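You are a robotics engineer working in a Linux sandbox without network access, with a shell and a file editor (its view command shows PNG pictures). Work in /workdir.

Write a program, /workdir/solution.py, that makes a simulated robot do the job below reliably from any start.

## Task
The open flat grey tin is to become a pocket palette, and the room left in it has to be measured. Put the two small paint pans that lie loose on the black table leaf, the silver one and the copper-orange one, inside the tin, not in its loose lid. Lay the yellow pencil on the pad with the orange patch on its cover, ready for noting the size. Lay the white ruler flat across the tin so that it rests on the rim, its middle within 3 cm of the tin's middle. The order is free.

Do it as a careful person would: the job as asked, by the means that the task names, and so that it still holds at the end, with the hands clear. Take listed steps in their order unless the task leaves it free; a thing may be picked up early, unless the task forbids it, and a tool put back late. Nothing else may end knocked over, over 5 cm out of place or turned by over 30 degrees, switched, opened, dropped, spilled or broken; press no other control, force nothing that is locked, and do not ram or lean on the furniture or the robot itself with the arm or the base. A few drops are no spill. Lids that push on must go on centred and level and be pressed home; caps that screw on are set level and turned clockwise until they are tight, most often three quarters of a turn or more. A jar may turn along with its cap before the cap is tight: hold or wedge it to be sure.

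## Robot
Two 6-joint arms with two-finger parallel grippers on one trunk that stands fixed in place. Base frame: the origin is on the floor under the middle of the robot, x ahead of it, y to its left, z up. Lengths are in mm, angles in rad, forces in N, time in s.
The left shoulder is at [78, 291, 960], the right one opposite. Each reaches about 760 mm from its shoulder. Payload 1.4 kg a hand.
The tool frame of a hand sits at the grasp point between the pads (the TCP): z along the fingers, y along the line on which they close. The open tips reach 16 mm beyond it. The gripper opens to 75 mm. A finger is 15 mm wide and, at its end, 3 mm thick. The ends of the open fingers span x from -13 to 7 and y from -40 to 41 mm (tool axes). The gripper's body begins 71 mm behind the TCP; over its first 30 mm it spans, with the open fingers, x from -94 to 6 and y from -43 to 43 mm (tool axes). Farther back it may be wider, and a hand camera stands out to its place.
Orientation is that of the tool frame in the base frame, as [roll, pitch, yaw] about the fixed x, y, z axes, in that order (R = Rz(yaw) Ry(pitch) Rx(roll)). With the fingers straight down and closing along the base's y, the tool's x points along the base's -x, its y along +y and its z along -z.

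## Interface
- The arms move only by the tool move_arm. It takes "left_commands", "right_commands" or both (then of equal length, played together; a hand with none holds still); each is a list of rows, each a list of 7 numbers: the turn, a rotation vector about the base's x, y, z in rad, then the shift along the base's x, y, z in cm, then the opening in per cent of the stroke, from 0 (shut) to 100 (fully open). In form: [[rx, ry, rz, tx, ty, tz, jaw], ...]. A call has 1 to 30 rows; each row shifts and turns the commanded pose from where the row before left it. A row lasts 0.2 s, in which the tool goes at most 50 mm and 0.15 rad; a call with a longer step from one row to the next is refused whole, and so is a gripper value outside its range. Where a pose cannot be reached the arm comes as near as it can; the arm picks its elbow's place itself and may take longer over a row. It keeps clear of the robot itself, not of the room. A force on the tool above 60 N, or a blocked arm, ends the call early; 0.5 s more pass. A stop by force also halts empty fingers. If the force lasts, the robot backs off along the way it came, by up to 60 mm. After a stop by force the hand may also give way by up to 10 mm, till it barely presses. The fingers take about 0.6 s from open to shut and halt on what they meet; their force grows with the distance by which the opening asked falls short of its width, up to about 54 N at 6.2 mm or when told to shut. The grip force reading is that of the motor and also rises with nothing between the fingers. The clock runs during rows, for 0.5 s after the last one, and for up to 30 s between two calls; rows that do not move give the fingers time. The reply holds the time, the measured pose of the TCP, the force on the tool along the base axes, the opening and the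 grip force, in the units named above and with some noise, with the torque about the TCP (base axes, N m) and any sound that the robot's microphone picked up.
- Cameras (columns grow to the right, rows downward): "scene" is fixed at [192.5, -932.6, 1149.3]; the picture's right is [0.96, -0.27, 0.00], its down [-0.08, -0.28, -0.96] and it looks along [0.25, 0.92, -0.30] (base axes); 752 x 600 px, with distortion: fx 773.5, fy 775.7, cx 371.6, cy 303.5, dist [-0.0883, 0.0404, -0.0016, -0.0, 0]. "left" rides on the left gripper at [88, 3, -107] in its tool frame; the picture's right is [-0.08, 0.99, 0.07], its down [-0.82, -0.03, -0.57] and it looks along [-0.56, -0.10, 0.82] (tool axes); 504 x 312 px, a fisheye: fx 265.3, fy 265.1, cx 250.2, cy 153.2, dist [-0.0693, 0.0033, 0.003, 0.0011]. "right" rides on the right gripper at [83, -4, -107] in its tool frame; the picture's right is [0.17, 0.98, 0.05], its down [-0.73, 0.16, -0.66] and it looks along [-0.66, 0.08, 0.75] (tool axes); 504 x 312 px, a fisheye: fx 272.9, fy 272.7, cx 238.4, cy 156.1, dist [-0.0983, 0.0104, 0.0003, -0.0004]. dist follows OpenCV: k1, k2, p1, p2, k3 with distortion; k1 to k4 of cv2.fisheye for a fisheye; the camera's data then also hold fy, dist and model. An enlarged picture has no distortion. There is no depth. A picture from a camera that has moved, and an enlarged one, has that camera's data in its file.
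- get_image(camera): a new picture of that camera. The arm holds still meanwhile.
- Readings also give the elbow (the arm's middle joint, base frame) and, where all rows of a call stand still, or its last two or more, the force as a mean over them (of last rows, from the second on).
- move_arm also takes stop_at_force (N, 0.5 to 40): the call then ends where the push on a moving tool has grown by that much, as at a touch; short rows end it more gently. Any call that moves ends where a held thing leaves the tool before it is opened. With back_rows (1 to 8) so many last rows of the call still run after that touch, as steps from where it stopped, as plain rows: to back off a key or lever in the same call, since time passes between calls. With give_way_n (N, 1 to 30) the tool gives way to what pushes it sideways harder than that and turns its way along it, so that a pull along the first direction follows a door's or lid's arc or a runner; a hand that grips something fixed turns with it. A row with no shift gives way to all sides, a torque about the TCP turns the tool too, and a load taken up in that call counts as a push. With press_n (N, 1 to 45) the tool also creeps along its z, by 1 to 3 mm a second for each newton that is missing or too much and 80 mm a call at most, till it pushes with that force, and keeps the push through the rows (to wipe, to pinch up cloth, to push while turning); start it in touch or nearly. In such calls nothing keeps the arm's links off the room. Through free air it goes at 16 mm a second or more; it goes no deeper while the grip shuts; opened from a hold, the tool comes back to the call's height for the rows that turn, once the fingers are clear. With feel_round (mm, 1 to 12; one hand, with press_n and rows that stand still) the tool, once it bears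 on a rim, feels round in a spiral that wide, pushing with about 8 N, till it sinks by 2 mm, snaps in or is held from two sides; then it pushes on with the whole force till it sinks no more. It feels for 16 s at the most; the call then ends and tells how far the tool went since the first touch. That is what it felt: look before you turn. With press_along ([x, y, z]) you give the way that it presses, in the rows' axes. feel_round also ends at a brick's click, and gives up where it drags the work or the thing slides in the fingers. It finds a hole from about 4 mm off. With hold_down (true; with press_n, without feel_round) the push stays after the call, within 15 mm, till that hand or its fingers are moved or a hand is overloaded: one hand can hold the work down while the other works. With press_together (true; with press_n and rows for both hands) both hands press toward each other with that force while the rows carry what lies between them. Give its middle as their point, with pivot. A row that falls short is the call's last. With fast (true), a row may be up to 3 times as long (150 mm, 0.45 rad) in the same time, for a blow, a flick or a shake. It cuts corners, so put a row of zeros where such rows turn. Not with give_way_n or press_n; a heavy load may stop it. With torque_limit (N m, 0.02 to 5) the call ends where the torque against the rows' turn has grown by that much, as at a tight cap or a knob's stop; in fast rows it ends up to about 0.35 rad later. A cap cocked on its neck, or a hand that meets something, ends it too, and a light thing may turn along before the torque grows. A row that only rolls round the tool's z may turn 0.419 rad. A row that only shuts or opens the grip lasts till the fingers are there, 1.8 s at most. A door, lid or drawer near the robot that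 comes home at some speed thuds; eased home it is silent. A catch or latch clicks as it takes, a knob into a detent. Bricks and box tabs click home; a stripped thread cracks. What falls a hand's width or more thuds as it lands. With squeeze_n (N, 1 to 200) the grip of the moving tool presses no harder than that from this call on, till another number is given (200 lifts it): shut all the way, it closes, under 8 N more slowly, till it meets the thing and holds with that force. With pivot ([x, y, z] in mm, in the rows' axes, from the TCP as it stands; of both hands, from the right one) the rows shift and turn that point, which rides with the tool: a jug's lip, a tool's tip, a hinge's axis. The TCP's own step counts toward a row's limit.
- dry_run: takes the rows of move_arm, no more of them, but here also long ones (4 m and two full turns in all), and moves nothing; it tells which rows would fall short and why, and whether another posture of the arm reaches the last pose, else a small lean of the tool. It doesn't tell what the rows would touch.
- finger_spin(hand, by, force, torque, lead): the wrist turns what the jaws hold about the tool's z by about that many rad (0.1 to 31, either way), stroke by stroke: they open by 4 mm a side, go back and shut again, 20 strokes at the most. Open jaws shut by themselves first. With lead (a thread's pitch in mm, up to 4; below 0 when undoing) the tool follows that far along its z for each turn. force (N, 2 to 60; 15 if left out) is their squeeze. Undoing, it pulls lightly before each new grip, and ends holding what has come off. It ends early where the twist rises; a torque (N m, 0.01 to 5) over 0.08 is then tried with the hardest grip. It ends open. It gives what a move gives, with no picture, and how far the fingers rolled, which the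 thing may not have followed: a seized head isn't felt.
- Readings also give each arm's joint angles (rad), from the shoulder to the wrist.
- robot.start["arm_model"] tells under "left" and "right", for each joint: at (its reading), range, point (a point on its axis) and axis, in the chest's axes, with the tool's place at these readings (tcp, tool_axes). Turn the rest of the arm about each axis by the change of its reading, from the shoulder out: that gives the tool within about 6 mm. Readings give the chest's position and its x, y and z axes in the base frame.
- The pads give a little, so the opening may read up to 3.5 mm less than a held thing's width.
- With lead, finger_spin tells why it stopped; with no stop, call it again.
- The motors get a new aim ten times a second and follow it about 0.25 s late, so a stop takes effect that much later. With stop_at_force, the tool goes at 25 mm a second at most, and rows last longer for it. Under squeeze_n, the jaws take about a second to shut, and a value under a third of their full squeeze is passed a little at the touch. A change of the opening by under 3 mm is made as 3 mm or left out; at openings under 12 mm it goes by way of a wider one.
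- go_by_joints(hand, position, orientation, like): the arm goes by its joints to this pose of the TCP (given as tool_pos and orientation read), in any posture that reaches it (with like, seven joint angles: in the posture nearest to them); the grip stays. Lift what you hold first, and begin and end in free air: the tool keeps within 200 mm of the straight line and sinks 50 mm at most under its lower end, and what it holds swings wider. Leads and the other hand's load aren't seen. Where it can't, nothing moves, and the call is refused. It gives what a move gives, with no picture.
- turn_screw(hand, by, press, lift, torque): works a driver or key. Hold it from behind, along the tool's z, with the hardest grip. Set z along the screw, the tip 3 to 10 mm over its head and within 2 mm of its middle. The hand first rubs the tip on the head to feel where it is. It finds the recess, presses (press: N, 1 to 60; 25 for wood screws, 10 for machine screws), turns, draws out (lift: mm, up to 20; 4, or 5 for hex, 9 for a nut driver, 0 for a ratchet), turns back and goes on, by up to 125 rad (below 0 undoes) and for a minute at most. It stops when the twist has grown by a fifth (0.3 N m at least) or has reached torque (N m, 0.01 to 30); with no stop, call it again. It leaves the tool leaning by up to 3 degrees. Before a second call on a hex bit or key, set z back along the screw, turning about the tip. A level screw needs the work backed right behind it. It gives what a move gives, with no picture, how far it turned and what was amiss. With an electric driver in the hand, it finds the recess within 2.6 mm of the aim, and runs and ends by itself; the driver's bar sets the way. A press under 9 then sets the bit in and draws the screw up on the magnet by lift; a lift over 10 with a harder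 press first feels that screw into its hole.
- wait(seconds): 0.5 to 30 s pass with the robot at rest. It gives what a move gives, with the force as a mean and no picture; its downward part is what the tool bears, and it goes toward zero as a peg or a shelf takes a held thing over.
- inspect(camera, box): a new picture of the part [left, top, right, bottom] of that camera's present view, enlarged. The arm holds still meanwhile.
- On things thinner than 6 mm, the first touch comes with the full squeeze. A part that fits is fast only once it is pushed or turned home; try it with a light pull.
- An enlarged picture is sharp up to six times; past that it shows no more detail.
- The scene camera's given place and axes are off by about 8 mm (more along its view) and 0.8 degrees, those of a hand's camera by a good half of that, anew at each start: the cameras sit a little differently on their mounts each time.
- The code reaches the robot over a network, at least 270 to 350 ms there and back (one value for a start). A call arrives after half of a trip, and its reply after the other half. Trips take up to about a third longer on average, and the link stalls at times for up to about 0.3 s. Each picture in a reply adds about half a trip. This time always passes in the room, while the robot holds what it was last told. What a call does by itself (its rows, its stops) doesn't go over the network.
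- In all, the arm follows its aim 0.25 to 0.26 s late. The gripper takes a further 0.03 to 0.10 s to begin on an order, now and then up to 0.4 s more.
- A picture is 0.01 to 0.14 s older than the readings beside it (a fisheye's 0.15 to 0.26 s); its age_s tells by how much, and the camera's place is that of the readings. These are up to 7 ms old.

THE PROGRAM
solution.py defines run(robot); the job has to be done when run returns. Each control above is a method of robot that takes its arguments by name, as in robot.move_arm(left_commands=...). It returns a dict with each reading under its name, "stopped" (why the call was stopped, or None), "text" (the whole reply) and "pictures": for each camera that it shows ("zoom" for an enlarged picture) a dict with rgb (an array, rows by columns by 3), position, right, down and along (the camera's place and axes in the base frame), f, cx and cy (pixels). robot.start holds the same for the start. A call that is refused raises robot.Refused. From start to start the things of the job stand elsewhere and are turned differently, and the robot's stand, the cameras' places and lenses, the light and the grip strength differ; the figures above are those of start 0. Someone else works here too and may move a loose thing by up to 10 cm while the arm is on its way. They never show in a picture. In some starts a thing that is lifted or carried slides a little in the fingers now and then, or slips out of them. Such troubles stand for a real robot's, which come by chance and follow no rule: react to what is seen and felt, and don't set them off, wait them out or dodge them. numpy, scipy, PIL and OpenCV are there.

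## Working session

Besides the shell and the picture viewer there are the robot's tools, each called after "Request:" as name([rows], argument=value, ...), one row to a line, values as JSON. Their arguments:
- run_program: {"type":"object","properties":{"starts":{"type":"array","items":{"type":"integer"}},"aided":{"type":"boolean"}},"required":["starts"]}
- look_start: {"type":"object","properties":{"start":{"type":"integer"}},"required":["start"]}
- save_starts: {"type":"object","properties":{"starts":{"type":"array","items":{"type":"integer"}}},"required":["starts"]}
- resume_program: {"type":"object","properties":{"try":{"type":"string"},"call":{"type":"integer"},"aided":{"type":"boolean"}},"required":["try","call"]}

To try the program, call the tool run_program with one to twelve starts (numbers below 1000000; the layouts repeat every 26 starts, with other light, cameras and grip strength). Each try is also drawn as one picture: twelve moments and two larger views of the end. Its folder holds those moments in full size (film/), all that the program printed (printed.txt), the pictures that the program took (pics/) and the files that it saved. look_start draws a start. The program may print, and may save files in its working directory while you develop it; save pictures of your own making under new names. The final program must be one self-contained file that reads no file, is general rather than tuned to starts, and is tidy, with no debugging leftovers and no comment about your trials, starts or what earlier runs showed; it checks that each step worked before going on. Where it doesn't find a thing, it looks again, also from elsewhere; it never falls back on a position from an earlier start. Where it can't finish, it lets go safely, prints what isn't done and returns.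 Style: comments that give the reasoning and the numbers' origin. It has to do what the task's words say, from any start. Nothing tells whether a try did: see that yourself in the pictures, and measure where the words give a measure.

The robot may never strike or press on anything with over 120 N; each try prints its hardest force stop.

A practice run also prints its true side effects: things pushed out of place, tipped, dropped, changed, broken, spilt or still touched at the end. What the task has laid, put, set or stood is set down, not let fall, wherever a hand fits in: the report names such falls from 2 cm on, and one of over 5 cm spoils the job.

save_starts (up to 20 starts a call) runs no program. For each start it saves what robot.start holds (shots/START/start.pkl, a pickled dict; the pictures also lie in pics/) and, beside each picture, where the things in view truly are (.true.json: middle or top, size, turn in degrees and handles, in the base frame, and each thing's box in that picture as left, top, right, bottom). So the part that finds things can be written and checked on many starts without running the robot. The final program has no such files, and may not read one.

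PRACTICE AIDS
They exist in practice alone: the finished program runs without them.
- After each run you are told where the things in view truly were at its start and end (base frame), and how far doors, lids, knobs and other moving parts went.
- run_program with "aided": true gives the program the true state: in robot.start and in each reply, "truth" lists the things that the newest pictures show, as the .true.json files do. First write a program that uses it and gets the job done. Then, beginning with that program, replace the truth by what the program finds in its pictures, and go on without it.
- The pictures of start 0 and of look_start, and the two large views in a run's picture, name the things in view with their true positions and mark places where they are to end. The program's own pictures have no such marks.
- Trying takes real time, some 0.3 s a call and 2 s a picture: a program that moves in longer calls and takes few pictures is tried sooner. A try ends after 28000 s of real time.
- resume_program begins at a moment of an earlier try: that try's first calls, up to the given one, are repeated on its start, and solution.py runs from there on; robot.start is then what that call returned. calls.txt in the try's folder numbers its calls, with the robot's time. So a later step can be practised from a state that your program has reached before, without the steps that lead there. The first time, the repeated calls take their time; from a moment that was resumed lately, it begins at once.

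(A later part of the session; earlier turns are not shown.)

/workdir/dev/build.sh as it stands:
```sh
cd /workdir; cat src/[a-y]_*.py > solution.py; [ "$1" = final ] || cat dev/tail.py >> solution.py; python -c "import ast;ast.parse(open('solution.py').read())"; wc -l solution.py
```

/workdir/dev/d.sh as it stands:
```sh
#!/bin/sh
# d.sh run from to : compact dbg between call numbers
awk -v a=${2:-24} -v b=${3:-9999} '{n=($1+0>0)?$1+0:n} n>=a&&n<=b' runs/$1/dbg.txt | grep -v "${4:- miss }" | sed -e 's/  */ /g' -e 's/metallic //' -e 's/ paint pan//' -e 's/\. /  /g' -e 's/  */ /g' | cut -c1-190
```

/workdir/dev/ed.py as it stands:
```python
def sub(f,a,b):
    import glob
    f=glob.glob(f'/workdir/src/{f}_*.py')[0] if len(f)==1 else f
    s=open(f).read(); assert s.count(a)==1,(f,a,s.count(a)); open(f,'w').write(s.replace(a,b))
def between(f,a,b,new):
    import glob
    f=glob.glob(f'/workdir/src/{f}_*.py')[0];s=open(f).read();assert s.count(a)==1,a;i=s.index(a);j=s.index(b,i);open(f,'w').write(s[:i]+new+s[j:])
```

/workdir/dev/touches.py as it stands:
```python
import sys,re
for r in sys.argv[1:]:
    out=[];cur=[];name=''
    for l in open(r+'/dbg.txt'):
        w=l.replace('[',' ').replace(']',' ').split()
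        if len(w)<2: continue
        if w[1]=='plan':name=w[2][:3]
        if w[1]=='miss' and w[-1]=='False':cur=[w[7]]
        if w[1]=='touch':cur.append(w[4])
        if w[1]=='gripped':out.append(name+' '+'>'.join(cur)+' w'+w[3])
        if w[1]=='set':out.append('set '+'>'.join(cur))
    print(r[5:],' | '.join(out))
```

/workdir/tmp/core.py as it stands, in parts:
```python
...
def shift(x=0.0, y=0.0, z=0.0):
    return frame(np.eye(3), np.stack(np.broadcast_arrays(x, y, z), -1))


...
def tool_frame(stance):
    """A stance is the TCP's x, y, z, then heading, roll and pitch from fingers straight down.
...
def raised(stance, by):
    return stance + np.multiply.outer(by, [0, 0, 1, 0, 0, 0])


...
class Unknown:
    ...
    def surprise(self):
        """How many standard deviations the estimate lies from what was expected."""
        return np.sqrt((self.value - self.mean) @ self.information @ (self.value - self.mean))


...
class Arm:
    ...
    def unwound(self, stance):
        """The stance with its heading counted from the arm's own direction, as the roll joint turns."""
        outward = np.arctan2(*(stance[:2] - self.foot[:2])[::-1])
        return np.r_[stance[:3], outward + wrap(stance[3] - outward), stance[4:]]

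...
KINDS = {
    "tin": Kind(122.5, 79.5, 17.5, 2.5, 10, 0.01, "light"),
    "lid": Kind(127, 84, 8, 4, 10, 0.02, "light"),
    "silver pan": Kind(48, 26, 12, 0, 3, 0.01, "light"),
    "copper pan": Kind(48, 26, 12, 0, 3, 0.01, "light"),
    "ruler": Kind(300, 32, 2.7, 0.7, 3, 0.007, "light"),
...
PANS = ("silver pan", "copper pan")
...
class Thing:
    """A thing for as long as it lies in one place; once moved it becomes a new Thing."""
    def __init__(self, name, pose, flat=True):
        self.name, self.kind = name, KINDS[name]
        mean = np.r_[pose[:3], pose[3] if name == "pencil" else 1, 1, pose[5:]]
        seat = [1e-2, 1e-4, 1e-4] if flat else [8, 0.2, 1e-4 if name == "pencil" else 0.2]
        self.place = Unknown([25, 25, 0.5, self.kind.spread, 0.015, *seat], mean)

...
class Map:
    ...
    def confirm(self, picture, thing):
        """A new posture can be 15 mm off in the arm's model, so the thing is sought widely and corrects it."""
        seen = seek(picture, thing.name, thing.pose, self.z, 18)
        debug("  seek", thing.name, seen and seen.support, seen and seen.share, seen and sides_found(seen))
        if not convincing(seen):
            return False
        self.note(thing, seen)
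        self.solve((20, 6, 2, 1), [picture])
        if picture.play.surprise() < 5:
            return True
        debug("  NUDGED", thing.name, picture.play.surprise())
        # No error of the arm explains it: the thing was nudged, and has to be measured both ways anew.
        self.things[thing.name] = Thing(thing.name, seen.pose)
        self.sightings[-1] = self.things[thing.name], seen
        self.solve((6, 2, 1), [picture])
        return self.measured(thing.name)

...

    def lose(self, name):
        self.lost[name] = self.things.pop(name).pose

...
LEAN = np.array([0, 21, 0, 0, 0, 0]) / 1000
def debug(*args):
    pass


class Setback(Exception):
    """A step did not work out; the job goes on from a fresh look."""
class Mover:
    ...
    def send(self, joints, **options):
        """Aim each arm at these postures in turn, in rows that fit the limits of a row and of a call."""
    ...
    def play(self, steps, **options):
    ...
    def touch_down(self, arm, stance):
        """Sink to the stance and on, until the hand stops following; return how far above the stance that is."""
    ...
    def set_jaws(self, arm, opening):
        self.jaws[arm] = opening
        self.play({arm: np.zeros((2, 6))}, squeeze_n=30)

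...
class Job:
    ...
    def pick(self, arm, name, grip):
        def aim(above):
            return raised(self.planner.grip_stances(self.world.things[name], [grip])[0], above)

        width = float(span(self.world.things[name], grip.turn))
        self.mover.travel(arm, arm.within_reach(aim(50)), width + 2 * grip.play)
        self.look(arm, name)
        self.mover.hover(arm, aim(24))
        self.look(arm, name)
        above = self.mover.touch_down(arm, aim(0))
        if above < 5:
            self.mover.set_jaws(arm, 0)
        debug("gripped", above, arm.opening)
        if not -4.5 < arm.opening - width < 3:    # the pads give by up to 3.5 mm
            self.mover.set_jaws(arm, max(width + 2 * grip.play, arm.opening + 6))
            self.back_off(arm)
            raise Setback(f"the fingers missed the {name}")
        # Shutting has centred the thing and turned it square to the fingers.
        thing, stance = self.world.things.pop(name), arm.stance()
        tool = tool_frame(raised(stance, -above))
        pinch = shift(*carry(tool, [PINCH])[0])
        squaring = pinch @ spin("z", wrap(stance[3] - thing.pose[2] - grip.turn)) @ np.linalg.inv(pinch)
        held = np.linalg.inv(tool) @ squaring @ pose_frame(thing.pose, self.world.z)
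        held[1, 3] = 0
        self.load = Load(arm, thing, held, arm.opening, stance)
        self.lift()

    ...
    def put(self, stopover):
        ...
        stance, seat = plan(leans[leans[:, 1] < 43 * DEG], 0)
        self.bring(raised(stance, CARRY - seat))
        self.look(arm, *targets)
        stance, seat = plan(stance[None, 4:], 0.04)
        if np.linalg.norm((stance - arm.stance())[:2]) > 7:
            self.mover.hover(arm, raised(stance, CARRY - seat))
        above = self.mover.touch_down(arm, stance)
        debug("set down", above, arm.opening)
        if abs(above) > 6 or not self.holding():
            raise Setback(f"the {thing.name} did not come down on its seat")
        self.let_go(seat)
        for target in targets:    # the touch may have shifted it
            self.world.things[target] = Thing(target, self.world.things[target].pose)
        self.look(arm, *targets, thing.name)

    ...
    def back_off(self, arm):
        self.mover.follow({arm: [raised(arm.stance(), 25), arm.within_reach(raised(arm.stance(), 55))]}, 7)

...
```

View /workdir/tmp/h.png

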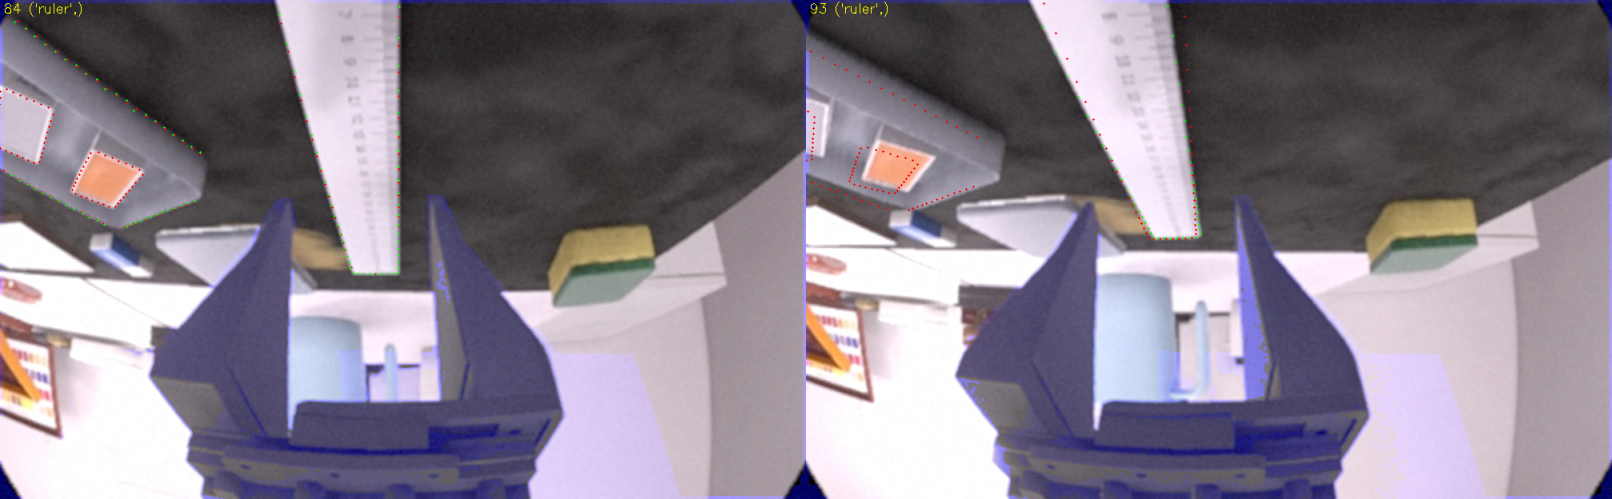

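```bash
cd /workdir && cat > tmp/e.py <<'E'
import sys;sys.path.insert(0,'dev')
from ed import *
sub('c','picture.play.surprise() < 5','picture.play.surprise() < 3.5')
sub('c','''    def lose(self, name):
''','''    def disturb(self, name):
        """A thing that was touched may have shifted: what earlier pictures showed of it no longer counts."""
        self.things[name] = Thing(name, self.things[name].pose, self.things[name].flat)

    def lose(self, name):
''')
sub('c','self.name, self.kind = name, KINDS[name]','self.name, self.kind, self.flat = name, KINDS[name], flat')
sub('c','Thing(thing.name, seen.pose)','Thing(thing.name, seen.pose, thing.flat)')
between('e','        above = self.mover.touch_down(arm, aim(0))','        pinch = shift(','''        if self.mover.touch_down(arm, aim(0)) < 6:
            if name not in PANS:    # unless held down, the fingertips ride up the ruler's bevel or the pencil's flank
                self.mover.send({arm: [arm.joints + 1.8 * LEAN] * 2})
                debug("  touch", (arm.unwound(arm.stance()) - arm.unwound(aim(0))) * [1, 1, 1, 57, 57, 57], "firm")
            self.mover.set_jaws(arm, 0)
        debug("gripped", arm.stance()[2] - aim(0)[2], arm.opening)
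        if not -4.5 < arm.opening - width < 3:    # the pads give by up to 3.5 mm
            self.mover.send({arm: [arm.joints] * 2})
            self.mover.set_jaws(arm, max(width + 2 * grip.play, arm.opening + 6) * (arm.opening > 2))
            self.back_off(arm)
            self.world.disturb(name)
            raise Setback(f"the fingers missed the {name}")
        # Shutting has centred the thing and turned it square to the fingers.
        stance = raised(arm.stance(), aim(0)[2] - arm.stance()[2])
        thing, tool = self.world.things.pop(name), tool_frame(stance)
''')
sub('e','if abs(above) > 6 or','if abs(above) > 8 or')
sub('e','''        for target in targets:    # the touch may have shifted it
            self.world.things[target] = Thing(target, self.world.things[target].pose)
''','''        for target in targets:
            self.world.disturb(target)
''')
E
python tmp/e.py && sh dev/build.sh
```

```text
1584 solution.py
```

Request:
run_program(starts=[10,9,11,12,13,14,15,16,17], aided=true)

```text
start 10: the program ran to its end; ended at 382 s after 183 calls; force stops 0; side effects: none; picture: runs/014_start10/film.png
truly, at the start (base frame, mm): metallic silver paint pan middle [483.0, 118.0, 790.0], turned -168.0 degrees; grey flat tin top [640.0, 160.0, 787.0], turned 124.0 degrees; metallic copper paint pan middle [592.0, 14.0, 790.0], turned 23.0 degrees; pencil middle [670.0, -260.0, 788.0], turned 132.0 degrees; hot pressed pocket pad middle [639.0, -86.0, 790.0]; white ruler middle [661.0, 289.0, 786.0], turned 11.0 degrees; grey flat tin middle [640.0, 160.0, 793.0], turned 124.0 degrees
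truly, at the end (base frame, mm): metallic silver paint pan middle [633.0, 122.0, 794.0], turned -140.0 degrees; grey flat tin top [657.0, 137.0, 787.0], turned 114.0 degrees; metallic copper paint pan middle [682.0, 147.0, 794.0], turned 40.0 degrees; pencil middle [635.0, -86.0, 799.0], turned 179.0 degrees; hot pressed pocket pad middle [639.0, -85.0, 790.0]; white ruler middle [669.0, 135.0, 803.0], turned -26.0 degrees; grey flat tin middle [657.0, 137.0, 793.0], turned 114.0 degrees
truly, parts that move: mister pump button slides from 0 (shut) to 6 (open) mm: -0 at the start, -0 to -0 on the way, -0 at the end; lid stay turns from 0 (shut) to 145 (open) degrees: 145 at the start, 145 to 145 on the way, 145 at the end; lid stay turns from 0 (shut) to 145 (open) degrees: 145 at the start, 145 to 145 on the way, 145 at the end; first elastic loop slides from 0 (shut) to 5 (open) mm: -0 at the start, -0 to -0 on the way, -0 at the end; lid stay turns from 0 (shut) to 145 (open) degrees: 145 at the start, 145 to 145 on the way, 145 at the end
fingers missed the copper pan | ruler? | NOT DONE [] | calls 183 cpu 33

start 9: the program ran to its end; ended at 232 s after 106 calls; force stops 0; side effects: none; picture: runs/014_start9/film.png
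truly, at the start (base frame, mm): metallic silver paint pan middle [373.0, -5.0, 785.0], turned 42.0 degrees; grey flat tin top [579.0, 177.0, 782.0], turned 12.0 degrees; metallic copper paint pan middle [430.0, 255.0, 785.0], turned -130.0 degrees; pencil middle [527.0, -263.0, 782.0], turned -148.0 degrees; hot pressed pocket pad middle [523.0, -62.0, 785.0]; white ruler middle [593.0, 368.0, 780.0], turned -12.0 degrees; grey flat tin middle [579.0, 177.0, 787.0], turned 12.0 degrees; sponge middle [646.0, 436.0, 794.0]; grey flat tin lid middle [711.0, 220.0, 783.0], turned -84.0 degrees; pencil drawing block middle [693.0, 13.0, 783.0], turned -83.0 degrees
truly, at the end (base frame, mm): metallic silver paint pan middle [583.0, 155.0, 789.0], turned 102.0 degrees; grey flat tin top [579.0, 177.0, 782.0], turned 12.0 degrees; metallic copper paint pan middle [575.0, 205.0, 789.0], turned -78.0 degrees; pencil middle [528.0, -63.0, 794.0], turned -177.0 degrees; hot pressed pocket pad middle [523.0, -62.0, 785.0]; white ruler middle [577.0, 179.0, 797.0], turned -29.0 degrees; grey flat tin middle [579.0, 177.0, 787.0], turned 12.0 degrees; sponge middle [646.0, 436.0, 794.0]
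truly, parts that move: lid stay turns from 0 (shut) to 145 (open) degrees: 145 at the start, 145 to 145 on the way, 145 at the end; black pastel case hasp turns from 0 (shut) to 120 (open) degrees: -0 at the start, -0 to -0 on the way, -0 at the end; lid stay turns from 0 (shut) to 145 (open) degrees: 145 at the start, 145 to 145 on the way, 145 at the end; lid stay turns from 0 (shut) to 145 (open) degrees: 145 at the start, 145 to 145 on the way, 145 at the end
NOT DONE [] | calls 106 cpu 25

start 11: the program ran to its end; ended at 252 s after 108 calls; force stops 0; side effects: none; picture: runs/014_start11/film.png
truly, at the start (base frame, mm): metallic silver paint pan middle [386.0, -158.0, 784.0], turned 29.0 degrees; grey flat tin top [490.0, 41.0, 781.0], turned -74.0 degrees; metallic copper paint pan middle [376.0, -16.0, 784.0], turned -164.0 degrees; pencil middle [513.0, -304.0, 782.0], turned -56.0 degrees; hot pressed pocket pad middle [543.0, -95.0, 784.0]; white ruler middle [638.0, 227.0, 780.0], turned 9.0 degrees; grey flat tin middle [490.0, 41.0, 787.0], turned -74.0 degrees; pencil drawing block middle [693.0, -80.0, 782.0], turned -85.0 degrees
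truly, at the end (base frame, mm): metallic silver paint pan middle [465.0, 31.0, 788.0], turned 16.0 degrees; grey flat tin top [490.0, 41.0, 781.0], turned -74.0 degrees; metallic copper paint pan middle [511.0, 47.0, 788.0], turned -74.0 degrees; pencil middle [525.0, -100.0, 792.0], turned 16.0 degrees; hot pressed pocket pad middle [543.0, -95.0, 784.0]; white ruler middle [490.0, 44.0, 797.0], turned -33.0 degrees; grey flat tin middle [490.0, 41.0, 787.0], turned -74.0 degrees
truly, parts that move: lid stay turns from 0 (shut) to 145 (open) degrees: 145 at the start, 145 to 145 on the way, 145 at the end; lid stay turns from 0 (shut) to 145 (open) degrees: 145 at the start, 145 to 145 on the way, 145 at the end; lid stay turns from 0 (shut) to 145 (open) degrees: 145 at the start, 145 to 145 on the way, 145 at the end; second elastic loop slides from 0 (shut) to 5 (open) mm: -0 at the start, -0 to -0 on the way, -0 at the end; first elastic loop slides from 0 (shut) to 5 (open) mm: -0 at the start, -0 to -0 on the way, -0 at the end
NOT DONE [] | calls 108 cpu 25

start 12: the program ran to its end; ended at 242 s after 107 calls; force stops 0; side effects: none; picture: runs/014_start12/film.png
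truly, at the start (base frame, mm): metallic silver paint pan middle [375.0, 45.0, 784.0], turned 168.0 degrees; grey flat tin top [487.0, 107.0, 781.0], turned 106.0 degrees; metallic copper paint pan middle [334.0, 291.0, 784.0], turned 0.0 degrees; pencil middle [526.0, -238.0, 782.0], turned -114.0 degrees; hot pressed pocket pad middle [389.0, -98.0, 784.0]; white ruler middle [417.0, 399.0, 779.0], turned 8.0 degrees; grey flat tin middle [487.0, 107.0, 786.0], turned 106.0 degrees; water glass middle [633.0, -148.0, 824.0], turned -90.0 degrees; pencil drawing block middle [665.0, 39.0, 782.0], turned -81.0 degrees
truly, at the end (base frame, mm): metallic silver paint pan middle [468.0, 102.0, 788.0], turned -165.0 degrees; grey flat tin top [489.0, 108.0, 781.0], turned 106.0 degrees; metallic copper paint pan middle [514.0, 117.0, 788.0], turned -164.0 degrees; pencil middle [393.0, -100.0, 793.0], turned 169.0 degrees; hot pressed pocket pad middle [389.0, -98.0, 784.0]; white ruler middle [487.0, 109.0, 796.0], turned -64.0 degrees; grey flat tin middle [489.0, 108.0, 786.0], turned 106.0 degrees; sponge middle [612.0, 461.0, 793.0]
truly, parts that move: lid stay turns from 0 (shut) to 145 (open) degrees: 145 at the start, 145 to 145 on the way, 145 at the end; lid stay turns from 0 (shut) to 145 (open) degrees: 145 at the start, 145 to 145 on the way, 145 at the end; lid stay turns from 0 (shut) to 145 (open) degrees: 145 at the start, 145 to 145 on the way, 145 at the end; first elastic loop slides from 0 (shut) to 5 (open) mm: -0 at the start, -0 to -0 on the way, -0 at the end
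NOT DONE [] | calls 107 cpu 21

start 13: the program ran to its end; ended at 261 s after 111 calls; force stops 0; side effects: none; picture: runs/014_start13/film.png
truly, at the start (base frame, mm): metallic silver paint pan middle [391.0, 89.0, 782.0], turned -104.0 degrees; grey flat tin top [548.0, 187.0, 779.0], turned 69.0 degrees; metallic copper paint pan middle [441.0, 225.0, 782.0], turned -56.0 degrees; pencil middle [369.0, -192.0, 779.0], turned 72.0 degrees; hot pressed pocket pad middle [512.0, -40.0, 782.0]; white ruler middle [488.0, 376.0, 777.0], turned 9.0 degrees; grey flat tin middle [548.0, 187.0, 784.0], turned 69.0 degrees; water glass middle [627.0, -196.0, 822.0], turned -117.0 degrees
truly, at the end (base frame, mm): metallic silver paint pan middle [526.0, 196.0, 786.0], turned -21.0 degrees; grey flat tin top [552.0, 185.0, 779.0], turned 70.0 degrees; metallic copper paint pan middle [563.0, 181.0, 786.0], turned 159.0 degrees; pencil middle [502.0, -37.0, 790.0], turned -5.0 degrees; hot pressed pocket pad middle [512.0, -40.0, 782.0]; white ruler middle [553.0, 185.0, 794.0], turned -100.0 degrees; grey flat tin middle [552.0, 185.0, 784.0], turned 70.0 degrees; water glass middle [627.0, -196.0, 822.0], turned -117.0 degrees
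truly, parts that move: lid stay turns from 0 (shut) to 145 (open) degrees: 145 at the start, 145 to 145 on the way, 145 at the end; lid stay turns from 0 (shut) to 145 (open) degrees: 145 at the start, 145 to 145 on the way, 145 at the end; lid stay turns from 0 (shut) to 145 (open) degrees: 145 at the start, 145 to 145 on the way, 145 at the end; lower elastic cord slides from 0 (shut) to 3 (open) mm: -0 at the start, -0 to -0 on the way, -0 at the end; maroon pencil case hasp turns from 0 (shut) to 120 (open) degrees: -0 at the start, -0 to -0 on the way, -0 at the end
pencil? | NOT DONE [] | calls 111 cpu 26

start 14: the program ran to its end; ended at 242 s after 107 calls; force stops 0; side effects: none; picture: runs/014_start14/film.png
truly, at the start (base frame, mm): metallic silver paint pan middle [501.0, 162.0, 793.0], turned -41.0 degrees; grey flat tin top [663.0, 82.0, 790.0], turned 4.0 degrees; metallic copper paint pan middle [514.0, 37.0, 793.0], turned 91.0 degrees; pencil middle [588.0, -311.0, 791.0], turned 120.0 degrees; hot pressed pocket pad middle [580.0, -115.0, 793.0]; white ruler middle [706.0, 244.0, 789.0], turned 6.0 degrees; grey flat tin middle [663.0, 82.0, 796.0], turned 4.0 degrees
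truly, at the end (base frame, mm): metallic silver paint pan middle [663.0, 101.0, 797.0], turned -85.0 degrees; grey flat tin top [664.0, 82.0, 790.0], turned 5.0 degrees; metallic copper paint pan middle [669.0, 53.0, 797.0], turned 80.0 degrees; pencil middle [584.0, -112.0, 801.0], turned -154.0 degrees; hot pressed pocket pad middle [581.0, -115.0, 793.0]; white ruler middle [667.0, 83.0, 806.0], turned -5.0 degrees; grey flat tin middle [664.0, 82.0, 796.0], turned 5.0 degrees
truly, parts that move: lid stay turns from 0 (shut) to 145 (open) degrees: 145 at the start, 145 to 145 on the way, 145 at the end; lid stay turns from 0 (shut) to 145 (open) degrees: 145 at the start, 145 to 145 on the way, 145 at the end; lid stay turns from 0 (shut) to 145 (open) degrees: 145 at the start, 145 to 145 on the way, 145 at the end
NOT DONE [] | calls 107 cpu 27

start 15: the program ran to its end; ended at 257 s after 108 calls; force stops 0; side effects: none; picture: runs/014_start15/film.png
truly, at the start (base frame, mm): metallic silver paint pan middle [368.0, 58.0, 777.0], turned 37.0 degrees; grey flat tin top [503.0, 3.0, 774.0], turned 154.0 degrees; metallic copper paint pan middle [411.0, 178.0, 777.0], turned 23.0 degrees; pencil middle [540.0, -388.0, 775.0], turned 66.0 degrees; hot pressed pocket pad middle [475.0, -145.0, 777.0]; white ruler middle [586.0, 253.0, 773.0], turned 7.0 degrees; grey flat tin middle [503.0, 3.0, 780.0], turned 154.0 degrees; water glass middle [687.0, -228.0, 817.0], turned -120.0 degrees; pencil drawing block middle [663.0, -63.0, 775.0], turned -84.0 degrees; grey flat tin lid middle [691.0, 165.0, 775.0], turned -96.0 degrees
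truly, at the end (base frame, mm): metallic silver paint pan middle [489.0, -24.0, 781.0], turned -116.0 degrees; grey flat tin top [501.0, 0.0, 774.0], turned 154.0 degrees; metallic copper paint pan middle [510.0, 21.0, 781.0], turned 64.0 degrees; pencil middle [477.0, -146.0, 786.0], turned -180.0 degrees; hot pressed pocket pad middle [475.0, -145.0, 777.0]; white ruler middle [501.0, 2.0, 790.0], turned -26.0 degrees; grey flat tin middle [501.0, 0.0, 780.0], turned 154.0 degrees; sponge middle [700.0, 349.0, 787.0]
truly, parts that move: lid stay turns from 0 (shut) to 145 (open) degrees: 145 at the start, 145 to 145 on the way, 145 at the end; lid stay turns from 0 (shut) to 145 (open) degrees: 145 at the start, 145 to 145 on the way, 145 at the end; lid stay turns from 0 (shut) to 145 (open) degrees: 145 at the start, 145 to 145 on the way, 145 at the end; mister pump button slides from 0 (shut) to 6 (open) mm: -0 at the start, -0 to -0 on the way, -0 at the end; first elastic loop slides from 0 (shut) to 5 (open) mm: -0 at the start, -0 to -0 on the way, -0 at the end; second elastic loop slides from 0 (shut) to 5 (open) mm: -0 at the start, -0 to -0 on the way, -0 at the end; sketch box lid turns from 0 (shut) to 145 (open) degrees: 145 at the start, 145 to 145 on the way, 145 at the end
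NOT DONE [] | calls 108 cpu 24

start 16: the program ran to its end; ended at 396 s after 171 calls; force stops 0; side effects: ruler lies in pencil tin, not on its rim; picture: runs/014_start16/film.png
truly, at the start (base frame, mm): metallic silver paint pan middle [353.0, 88.0, 779.0], turned 119.0 degrees; grey flat tin top [449.0, 10.0, 776.0], turned -45.0 degrees; metallic copper paint pan middle [322.0, -34.0, 779.0], turned 149.0 degrees; pencil middle [332.0, -389.0, 777.0], turned -111.0 degrees; hot pressed pocket pad middle [344.0, -184.0, 779.0]; white ruler middle [404.0, 216.0, 775.0], turned 15.0 degrees; grey flat tin middle [449.0, 10.0, 782.0], turned -45.0 degrees; pencil drawing block middle [616.0, -100.0, 777.0], turned -87.0 degrees; water glass middle [640.0, -269.0, 819.0], turned -74.0 degrees; eraser middle [606.0, 23.0, 779.0], turned 12.0 degrees; grey flat tin lid middle [649.0, 129.0, 777.0], turned -128.0 degrees; sponge middle [606.0, 305.0, 789.0]; lid stay middle [719.0, -380.0, 847.0], turned to 145.0 degrees (shut 0.0, open 145.0); wooden sketch box middle [659.0, -457.0, 797.0], turned -91.0 degrees
truly, at the end (base frame, mm): metallic silver paint pan middle [432.0, -7.0, 783.0], turned 45.0 degrees; grey flat tin top [447.0, 9.0, 776.0], turned -45.0 degrees; metallic copper paint pan middle [467.0, 26.0, 783.0], turned -135.0 degrees; pencil middle [348.0, -186.0, 788.0], turned 150.0 degrees; hot pressed pocket pad middle [344.0, -184.0, 779.0]; white ruler middle [404.0, 216.0, 775.0], turned 15.0 degrees; grey flat tin middle [447.0, 9.0, 782.0], turned -45.0 degrees; sponge middle [606.0, 305.0, 789.0]; water glass middle [640.0, -269.0, 819.0], turned -74.0 degrees; wooden sketch box middle [659.0, -457.0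, 797.0], turned -91.0 degrees; lid stay middle [719.0, -380.0, 847.0], turned to 145.0 degrees (shut 0.0, open 145.0)
truly, parts that move: lid stay turns from 0 (shut) to 145 (open) degrees: 145 at the start, 145 to 145 on the way, 145 at the end; lid stay turns from 0 (shut) to 145 (open) degrees: 145 at the start, 145 to 145 on the way, 145 at the end; lid stay turns from 0 (shut) to 145 (open) degrees: 145 at the start, 145 to 145 on the way, 145 at the end; mister pump button slides from 0 (shut) to 6 (open) mm: -0 at the start, -0 to -0 on the way, -0 at the end
copper pan? | fingers missed the copper pan | copper pan? | fingers missed the ruler | fingers missed the ruler | fingers missed the ruler | fingers missed the ruler | fingers missed the ruler | fingers missed the ruler | NOT DONE ['ruler'] | calls 171 cpu 38

start 17: the program ran to its end; ended at 253 s after 113 calls; force stops 0; side effects: none; picture: runs/014_start17/film.png
truly, at the start (base frame, mm): metallic silver paint pan middle [391.0, 59.0, 794.0], turned -145.0 degrees; grey flat tin top [502.0, 60.0, 791.0], turned 85.0 degrees; metallic copper paint pan middle [452.0, 165.0, 794.0], turned 148.0 degrees; pencil middle [438.0, -298.0, 792.0], turned 111.0 degrees; hot pressed pocket pad middle [483.0, -97.0, 794.0]; white ruler middle [446.0, 371.0, 790.0], turned -4.0 degrees; grey flat tin middle [502.0, 60.0, 797.0], turned 85.0 degrees; grey flat tin lid middle [687.0, 164.0, 792.0], turned -61.0 degrees; pencil drawing block middle [669.0, -47.0, 792.0], turned -86.0 degrees
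truly, at the end (base frame, mm): metallic silver paint pan middle [474.0, 59.0, 798.0], turned 174.0 degrees; grey flat tin top [503.0, 57.0, 791.0], turned 84.0 degrees; metallic copper paint pan middle [521.0, 58.0, 798.0], turned 85.0 degrees; pencil middle [487.0, -98.0, 803.0], turned -176.0 degrees; hot pressed pocket pad middle [483.0, -97.0, 794.0]; white ruler middle [499.0, 60.0, 807.0], turned 64.0 degrees; grey flat tin middle [503.0, 57.0, 797.0], turned 84.0 degrees; water glass middle [661.0, -245.0, 834.0], turned -56.0 degrees
truly, parts that move: lid stay turns from 0 (shut) to 145 (open) degrees: 145 at the start, 145 to 145 on the way, 145 at the end; lid stay turns from 0 (shut) to 145 (open) degrees: 145 at the start, 145 to 145 on the way, 145 at the end; lid stay turns from 0 (shut) to 145 (open) degrees: 145 at the start, 145 to 145 on the way, 145 at the end; first elastic loop slides from 0 (shut) to 5 (open) mm: -0 at the start, -0 to -0 on the way, -0 at the end
silver pan? | NOT DONE [] | calls 113 cpu 24
```

```bash
cd /workdir && python dev/touches.py runs/014*; dev/d.sh 014_start16 44 76 xxx| cut -c1-120;  dev/d.sh 014_start16 108 124 xxx | cut -c1-120
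```

```text
014_start10 sil 0.8>0.2 w25.0 | set 2.1>1.1 | cop 2.8>-0.3>0.1 w25.5 | set 1.4>-0.4>-0.6 | pen 2.7>2.6>2.1 w5.2 | set -1.1>-1.4 | rul 1.6>-0.1>0.2>-0.8 w30.9 | set 3.8>3.4 | rul 0.1>-0.3>-1.1 w30.9 | set -0.8>-1.3 | sil 3.3>2.3 w25.0 | set 0.6>0.3 | cop 7.4>7.5 w43.9 | rul -1.3>-1.9>-2.7 w30.9 | set -0.7>-1.4
014_start11 sil 1.7>1.4 w25.1 | set 2.>1.9 | cop 2.>0.6>0.7 w25.1 | set 1.5>1.2 | pen 2.3>1.>0.7>0.7 w6.7 | set 1.1>0.1 | rul 0.5>-0.4>-0.8 w31.1 | set 0.4>-0.3
014_start12 sil 1.>0.9 w25.2 | set 1.2>1.1 | cop 1.3>1.3 w25.2 | set 0.9>0.7 | pen 2.9>1.9>-0.3 w6.6 | set 0.7>-0.7>-0.7 | rul 0.6>0.4>0.3 w31.1 | set -0.3>-0.3
014_start13 sil 0.6>0.3 w25.1 | set 2.>1.8 | cop 0.6>0.4 w25.1 | set 1.3>0.9 | pen 1.6>1.7>1.4 w5.9 | set 0.5>-0.1 | rul 0.8>0.9>0.3 w31.0 | set 0.5>-0.
014_start14 sil 1.9>1.4 w24.8 | set 1.8>1.3 | cop 1.2>0.9 w24.8 | set 1.5>1.7 | pen 1.2>-0.7>-0.8>-0.9 w5.9 | set 0.8>-0.4 | rul 2.3>0.7>0.5>0.1 w31.1 | set 0.4>-0.3
014_start15 sil 1.6>1.2 w25.1 | set 2.>1.3 | cop 0.7>0.5 w25.1 | set 1.6>1.4 | pen 3.2>3.2>2.4 w6.2 | set 2.3>0.9>0.4 | rul 2.2>0.7>0.8>0.4 w31.0 | set -0.>-0.3
014_start16 sil 1.2>1.2 w25.2 | set 1.6>1.6 | cop 1.6>0.2>0.3 w25.2 | set 1.9>1. | cop 242.2>245.2 w66.1 | pen -0.1>-0.3>-0.4 w6.3 | set 0.3>-0.2 | rul 11.6>12.7 w50.2 | rul 11.8>12.8 w50.2 | rul 10.9>10.2 w50.2 | rul 11.1>10.8 w50.2 | rul 11.1>10.6 w50.2 | rul 11.3>9.5>9.5 w50.2
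014_start17 sil 1.8>0.1>-0. w25.1 | set 0.9>0.8 | cop 1.8>0.6 w25.1 | set 1.2>1. | pen 1.>0.8>0.2 w6.5 | set 1.6>0.6 | rul 2.7>-0.>-0.1>-0.4 w31.0 | set 0.3>0.3
014_start9 sil 1.2>1. w25.2 | set 1.9>1.5 | cop 0.5>0.2 w25.2 | set 2.3>2.2 | pen 1.7>1.3>0.9 w6.1 | set 1.8>1.4 | rul 3.2>0.8>0.7>-0.1 w30.9 | set 1.6>-0.4>-0.6
44 seek copper pan 1.0 1.0 [2 2]
44 look left z774.7 play 0.4 2 copper pan[324.3 -37.1 58.6 99 99.2 -0 -0 0 ]
45 miss left 25.64 1.2 [-0.6 0.7 -1.2 0.2 -0.2 -0.2] True
46 seek copper pan 1.0 1.0 [2 2]
46 look left z774.7 play 1.2 2 copper pan[324.4 -37.1 58.7 98.9 99.5 -0 -0 0 ]
47 miss left 23.22 1.23 [-0.3 -0.6 1.6 0.1 -0 -0.1] False
48 touch [-0.6 -0.7 0.2 0.1 -0.2 -0.3] -1.41
49 touch [-1 -1 0.3 -0.1 -0.4 -0.3] 0.1
50 gripped 0.38 25.2
51 TRUE copper [322 -34 779 149 0.] -> [322 -34 808 149 1.]
51 miss left 33.63 1.16 [-0.8 1 -4.7 -0.1 -0.6 -0.3] True
52 look left z774.8 play 0.6 1
52 place 0.22 [471.1 25.3 795 -0.8 -0 0.1]
53 TRUE copper [322 -34 808 149 1.] -> [ 466 27 814 -135 0.]
53 miss left 444.91 0.51 [-0.9 0.2 0.9 -0.3 0 -0.1] True
54 seek tin 1.0 0.79 [2 2]
54 look left z774.7 play 1.2 3 tin[450.8 7.4 45.4 100.7 100.5 0 0 -0 ]
54 place 0.27 [471.1 25.3 795 -0.8 -0 0.1]
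55 TRUE copper [ 466 27 814 -135 0.] -> [ 468 27 785 -135 0.]
55 miss left 32.06 0.57 [ 0.3 -0.7 1.9 -0.1 0 0 ] False
56 touch [-0 -0.7 1 -0.1 0 0 ] -0.9
56 set down 0.96 25.2
58 TRUE copper [ 468 27 785 -135 0.] -> [ 467 26 783 -135 0.]
58 TRUE grey flat tin [449 10 782 -45 0.] -> [447 9 782 -45 0.]
59 miss left 55.0 0.37 [-0.5 0.3 -3.3 0 -0.1 -0.5] True
60 seek copper pan 0.71 0.65 [0 2]
60 seek tin 1.0 0.92 [2 2]
60 look left z774.7 play 0.5 4 tin[449.2 6 45.4 100.9 100.8 0 0 -0 ] copper pan[486.7 39.4 135 100 95.5 3.5 0 0 ]
60 plan copper pan 20.55 left [90 0 0 0 0 5.] False
61 TEXT ['left hand out of reach, approached as far as the arm can: row 11 (row 11: joint 4 at its end (1 is at the shou
61 miss left 643.6 0.25 [-32.2 4 71.4 66.5 -0.2 5 ] True
62 seek copper pan 0.62 0.62 [1 2]
62 look left z774.7 play 0.6 3
SETBACK the copper pan did not show where expected
63 miss left 223.8 1.3 [-27.6 5.4 78.9 65.3 -13.1 -2.5] True
64 look left z775.1 play 1.2 3
65 TEXT ['left hand out of reach, approached as far as the arm can: row 7 (row 7: joint 6 at its end (1 is at the should
66 miss left 620.67 1.27 [-108.6 -31.2 136.3 161 -17.2 -13 ] True
67 look left z775.3 play 0.9 3
67 candidate copper pan [493.7 30.1 2.4 1 1 3.5 0 -0 ] 0.79 0.68 0
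68 TEXT ['left hand out of reach, approached as far as the arm can: row 2 (row 2: joint 6 at its end (1 is at the should
69 miss left 431.35 1.28 [-25.8 57.9 98.4 48.8 -16.5 -6.4] True
70 look left z775.5 play 0.8 4
70 candidate copper pan [494.3 28.9 2.4 1 1 3.5 -0 -0 ] 0.76 0.76 1
70 found copper pan [495.7 29 135.4 100 100 4.1 -1.8 0.7]
70 plan copper pan 55.51 left [270 0 0 -5.7 0 9 ] False
71 TEXT ['left hand out of reach, approached as far as the arm can: row 4 (row 4: joint 6 at its end (1 is at the should
71 miss left 272.19 1.33 [-145.2 69.4 214.7 42.9 -15.1 -0.1] True
72 seek copper pan 0.72 0.53 [0 2]
72 look left z775.5 play 1.2 3 copper pan[495.6 29 135.7 100 100 4.1 -2.2 1.1]
73 TEXT ['left hand out of reach, approached as far as the arm can: row 1 (row 1: joint 6 at its end (1 is at the should
74 miss left 379.46 1.34 [-140.2 70.6 234.2 43.2 -14.8 -0.3] True
75 seek copper pan 0.74 0.5 [0 2]
75 look left z775.5 play 0.3 3 copper pan[495.6 29 136.1 100 100.1 4.1 -3.4 1.3]
76 TEXT ['left hand out of reach, approached as far as the arm can: row 1 (row 1: joint 6 at its end (1 is at the should
108 miss left 502.47 0.87 [ 0.4 3.2 11.7 2.7 -2.3 -0.9] True
109 look left z775.5 play 0.8 4
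109 candidate copper pan [462.5 22.8 2.4 1 1 3.5 -0 -0 ] 1.0 1.0 2
109 found copper pan [468.9 23.6 134.7 101 103 3.2 2.4 -0.1]
109 plan ruler 0.27 left [0 0 0 0 8 9.] False
110 miss left 286.93 1.54 [ 0.1 3.7 10.3 3 -1.7 -0.5] True
111 seek ruler 1.0 0.67 [1 2]
111 look left z775.6 play 0.6 3 ruler[405.9 213.7 15.1 99.9 99.1 -0 -0 -0 ]
112 miss left 41.26 1.59 [-1.2 3 11.1 2.9 -1.9 -1.2] True
113 seek ruler 1.0 0.56 [0 2]
113 look left z775.5 play 1.3 3 ruler[405.9 213.7 15.1 99.9 99.2 -0 -0 -0 ]
114 miss left 49.96 1.62 [-1.7 3 11.6 2.9 -2.1 -1.3] False
115 touch [-7.7 7.5 12.7 5.5 -2.9 -3.6] 1.14
115 gripped 12.7 50.2
118 miss left 55.0 1.5 [ 0.8 3.2 9.2 2.8 -1 -1.2] True
SETBACK the fingers missed the ruler
118 plan ruler 0.65 left [ 0 0 0 0 15 9.] False
119 miss left 222.61 1.67 [-0.4 1.5 12.2 2.4 -2.3 -0.9] True
120 seek ruler 1.0 0.65 [1 2]
120 look left z775.5 play 0.7 3 ruler[406 213.8 15.1 100 100 -0 -0 -0 ]
121 miss left 42.65 1.73 [-0.8 3 11 2.8 -2.2 -0.9] True
122 seek ruler 1.0 0.67 [1 2]
122 look left z775.5 play 0.8 3 ruler[406 213.7 15.1 100 99.7 -0 -0 -0 ]
123 miss left 49.54 1.75 [ 0.1 2.1 11.8 2.7 -2.2 -1.1] False
124 touch [-6.1 5.3 12.8 4.9 -3 -3.6] 0.96
124 gripped 12.76 50.2
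```

```bash
cd /workdir && grep TEXT runs/014_start16/dbg.txt | head -2; dev/d.sh 014_start10 84 150 xxx| cut -c1-150 | grep -v "place\|touch" | head -90
```

```text
61     TEXT ['left hand out of reach, approached as far as the arm can: row 11 (row 11: joint 4 at its end (1 is at the shoulder); short by 3.0 mm and 0.052 rad)'] None
65     TEXT ['left hand out of reach, approached as far as the arm can: row 7 (row 7: joint 6 at its end (1 is at the shoulder); short by 4.0 mm and 0.052 rad)'] None
84 seek pencil 1.0 0.77 [1 2]
84 seek pad 1.0 0.74 [1 2]
84 look right z792.0 play 0.4 3 pad[629.8 -84.2 178.6 100 102.5 -0 0 0 ] pencil[622.1 -84.5 178.8 99.4 98.8 11.5 -0 -0 ]
84 plan ruler 6.46 left [ 0 -15 0 0 30 9.] False
85 miss right 538.93 1.45 [ 0.8 1.2 -0.8 0.3 0 -0.1] True
86 miss left 463.94 0.69 [-1.1 -1.5 0.9 -0.2 0.1 0 ] True
87 seek ruler 1.0 0.65 [1 2]
87 look left z792.7 play 2.0 2 ruler[646.9 287.1 11.2 99.5 100.6 -0 0 -0 ]
88 miss left 28.13 0.76 [-0.6 -0.4 3.4 -0.1 -0.1 0.1] True
89 seek ruler 1.0 0.7 [1 2]
89 look left z793.1 play 1.5 2 ruler[646.8 287.1 11.2 99.6 100.5 -0 0 -0 ]
90 miss left 28.05 0.82 [-0.8 0.1 1.6 -0.1 -0.1 -0.1] False
94 gripped -0.82 30.9
95 TRUE white ruler [661 289 786 11 0.] -> [658 290 810 11 1.]
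95 miss left 34.82 0.74 [-2.1 0.5 -7.9 0.1 0.3 -0.9] True
96 TRUE white ruler [658 290 810 11 1.] -> [658 290 812 11 1.]
96 miss left 9.55 0.74 [-1.6 -0.3 -5.6 -0 0.2 -0.7] True
97 look left z793.2 play 1.4 1
98 TRUE silver [ 618 148 795 -131 0.] -> [ 628 124 794 -138 0.]
98 TRUE copper [663 174 794 49 0.] -> [675 146 794 42 0.]
98 TRUE white ruler [658 290 812 11 1.] -> [641 164 819 -35 5.]
98 TRUE grey flat tin [640 160 793 124 0.] -> [652 133 793 117 0.]
98 miss left 434.83 0.72 [0.1 0.8 0.4 0.4 0 0.1] True
99 seek tin 0.97 0.53 [2 2]
99 NUDGED tin 6.34
99 look left z793.1 play 0.2 1 tin[634.8 132.1 27.1 99.7 100.7 0 0 -0 ]
100 TRUE white ruler [641 164 819 -35 5.] -> [640 138 816 -23 5.]
100 miss left 74.4 0.74 [-0.5 1 -1.6 -0.1 -0.2 -0.1] True
101 TRUE white ruler [640 138 816 -23 5.] -> [642 137 806 -23 3.]
101 miss left 15.44 0.76 [ 0.5 -0.2 3.8 0.1 0.3 0.2] False
102 set down 3.36 30.9
104 TRUE white ruler [642 137 806 -23 3.] -> [642 137 803 -23 0.]
105 miss left 55.0 0.58 [ 0.3 1.4 -1.9 0.1 -0.1 -0.1] True
106 seek ruler 1.0 0.56 [0 2]
106 seek tin 1.0 0.76 [2 2]
106 look left z793.0 play 0.6 3 tin[638.9 131.9 27.1 100.3 101 0 0 -0 ] ruler[627.1 137 -22.7 100 99.6 17.5 -0 0 ]
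106 plan ruler 3.39 left [ 0 -45 0 0 21 9.] True
107 miss left 180.52 0.45 [-2 0.9 -0.1 0.1 -0.2 -0.4] True
108 seek ruler 1.0 0.7 [1 2]
108 look left z792.5 play 2.0 3 ruler[626.9 137.2 -22.7 100 99.8 17.5 -0 0 ]
109 miss left 26.08 0.58 [-1.6 -0.3 -3.5 0.1 -0.1 -0.5] True
110 seek ruler 0.96 0.73 [1 2]
110 look left z792.8 play 1.2 3 ruler[627.3 137 -22.7 100 100 17.5 -0 0 ]
111 miss left 21.6 0.66 [-0.9 -0.3 0.1 0 -0 -0 ] False
114 TRUE silver [ 628 124 794 -138 0.] -> [ 630 128 794 -140 0.]
114 TRUE copper [675 146 794 42 0.] -> [677 147 794 40 0.]
114 TRUE white ruler [642 137 803 -23 0.] -> [643 135 803 -22 0.]
114 TRUE grey flat tin [652 133 793 117 0.] -> [655 136 793 114 0.]
114 gripped -1.24 30.9
115 TRUE white ruler [643 135 803 -22 0.] -> [641 136 816 -22 1.]
115 miss left 17.71 0.6 [-1 -0 -2.5 -0 -0.1 -0.4] True
116 look left z793.1 play 0.9 1
117 TRUE white ruler [641 136 816 -22 1.] -> [483 78 818 -29 0.]
117 miss left 201.18 1.57 [-0.6 0.6 -1.8 -0 -0.2 -0.2] True
118 look left z793.1 play 1.2 1
119 TRUE white ruler [483 78 818 -29 0.] -> [483 78 786 -29 0.]
119 miss left 32.22 1.62 [-0.7 0.5 -0.8 0 -0.2 -0.3] False
120 set down -1.32 30.9
123 miss left 55.0 1.52 [-0.5 0.4 -3.1 0.1 0 -0.4] True
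124 seek ruler 1.0 0.74 [1 2]
124 look left z793.2 play 1.7 3 ruler[469.6 75.8 -28.6 100 100.1 0 -0 0 ]
124 plan silver pan 28.8 left [180 0 -14.3 0 30 5 ] False
125 miss left 375.92 0.49 [ 0.6 0.3 2.5 -0.2 0.1 0 ] True
126 seek silver pan 1.0 1.0 [2 2]
126 NUDGED silver pan 5.77
126 look left z793.3 play 1.2 3 silver pan[618.3 126.3 129.8 100.8 101.6 3.5 0 0 ]
127 miss left 60.47 0.0 [-6.5 -0.3 0.9 0 0.1 0.2] True
128 seek silver pan 0.93 0.79 [2 2]
128 look left z793.3 play 3.5 4 silver pan[619.1 125.3 129.8 100.5 101.2 3.5 0 0 ]
129 TRUE silver [ 630 128 794 -140 0.] -> [ 628 126 794 -141 0.]
129 miss left 28.56 0.0 [-2 3.4 3.3 0.1 0.5 0.4] False
131 TRUE silver [ 628 126 794 -141 0.] -> [ 627 125 795 -154 0.]
131 TRUE copper [677 147 794 40 0.] -> [679 147 794 40 0.]
131 TRUE grey flat tin [655 136 793 114 0.] -> [657 137 793 114 0.]
131 gripped 2.46 25.0
132 TRUE silver [ 627 125 795 -154 0.] -> [ 621 127 813 -154 0.]
132 miss left 28.02 0.05 [-6 0.6 -8.3 0 -0.4 -0.4] True
133 TRUE silver [ 621 127 813 -154 0.] -> [ 619 127 814 -154 1.]
133 miss left 10.67 0.0 [-8 1.4 -7.7 -0 -0.7 -0.6] True
134 TRUE silver [ 619 127 814 -154 1.] -> [ 621 127 818 -154 0.]
134 miss left 12.18 0.0 [-6.2 1 -3.3 0 -0.1 -0.2] True
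135 look left z793.3 play 0.0 0
136 TRUE silver [ 621 127 818 -154 0.] -> [ 633 123 826 -139 2.]
136 miss left 117.68 0.57 [1.9 1.5 1.2 0.1 0.2 0.1] True
137 seek tin 1.0 0.85 [2 2]
137 look left z793.2 play 2.1 3 tin[641.9 133.2 24.9 100.7 102.4 0 0 -0 ]
138 TRUE silver [ 633 123 826 -139 2.] -> [ 632 122 795 -140 1.]
138 miss left 35.06 0.64 [ 0.4 0 0.6 0.2 -0 -0.1] False
139 set down 0.3 25.0
142 miss left 55.0 0.41 [ 1.7 0.7 -0.7 -0 0.2 0.3] True
```

```bash
cd /workdir && python dev/show.py 014_start16:42,60,109 014_start11:42,60 014_start15:58 && cat dev/mklooks.py dev/t_l1.py dev/lk.py
```

```text
# plain-data dump of every look of the given runs
import sys;sys.path.insert(0,'dev')
from show import *
for run in sys.argv[1:]:
    m,f=play(run);out=[]
    for n,wanted,seen,p,poses,z,fr,load,tool in m._LOOKS:
        d=list(f.log[n-1][2]['pictures'].values())[0]
        out.append(dict(run=run,n=n,wanted=wanted,seen=seen,data=d,poses=poses,z=z,frame=fr,load=load and (load.thing.name,load.thing.pose,load.held),tool=tool,opening=getattr(p,'opening',0),clear=p.clear>0.99,black=p.black,truth=f.log[n-1][2].get('truth')))
    pickle.dump(out,open('tmp/looks_%s.pkl'%run.split('/')[-1],'wb'))
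from lk import *
ims=[];good={};rng=np.random.default_rng(0)
for l in looks(sys.argv[1] if len(sys.argv)>1 else '*'):
    if l['load'] and l['tool'][2,3]-l['z']<39:continue
    for w in l['wanted']:
        p=pic(l);p.clear=l['clear'].astype(np.float32);pose=l['poses'][w].copy();z=l['z']
        if w!='pencil':pose[3:5]=1
        t0=time.time();ts=[S.seek(p,w,pose+np.r_[rng.normal(0,4,2),rng.normal(0,.01),np.zeros(5)],z+rng.normal(0,2),18) for _ in range(3)];dt=(time.time()-t0)/3
        t=min(ts,key=lambda t:t.support if t else 0)
        if t and t.support>.85 and t.share>.35: good.setdefault(w,[]).append(t.support);continue
        im=draw(p);pts,_=S.outline(p,w,pose,z);dots(im,p.project(S.lay(pts,pose,z)),(0,0,255))
        if t:dots(im,t.edges,(0,255,0),r=2)
        print(l['run'][-2:],l['n'],w,round(p.black),[t and '%.2f %.2f'%(t.support,t.share) for t in ts])
        im=crop(im,p.project(np.array([[*pose[:2],z]]))[0],620,380);cv2.putText(im,'%s %d %s'%(l['run'][-2:],l['n'],w),(4,16),0,.6,(0,255,255));ims.append(im)
print({k:(len(v),round(np.mean(v),2)) for k,v in good.items()},dt)
if ims:mont(ims[:12],'tmp/h.png',3,.8)
from common import *
np.set_printoptions(precision=1,suppress=True,linewidth=200)
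def looks(pat='*'):
    for f in sorted(glob.glob(f'tmp/looks_{pat}.pkl')):
        yield from pickle.load(open(f,'rb'))
def pic(l):
    c=S.Camera(l['data']);p=S.Picture(c,l['data']);p.frame=l['frame'];p.eye=p.frame[:3,3]
    if l['tool'] is not None:
        a=types.SimpleNamespace(opening=l['opening']);c.arm=a;c.mount=np.linalg.inv(l['tool'])@l['frame'];p.prepare(l['z'],[a])
    else:p.prepare(l['z'],[])
    return p
def draw(p,k=2,gamma=.6):
    return cv2.resize(((p.rgb/255)**gamma*255).astype(np.uint8)[...,::-1],None,fx=k,fy=k,interpolation=cv2.INTER_CUBIC)
def dots(im,px,col,k=2,r=1):
    for q in px:cv2.circle(im,(int((q[0]+.5)*k),int((q[1]+.5)*k)),r,col,-1)
def crop(im,c,w,h,k=2):
    im=np.pad(im,((600,600),(600,600),(0,0)));x,y=(np.clip(c,0,750)*k).astype(int)+600;return im[y-h//2:y+h//2,x-w//2:x+w//2].copy()
```

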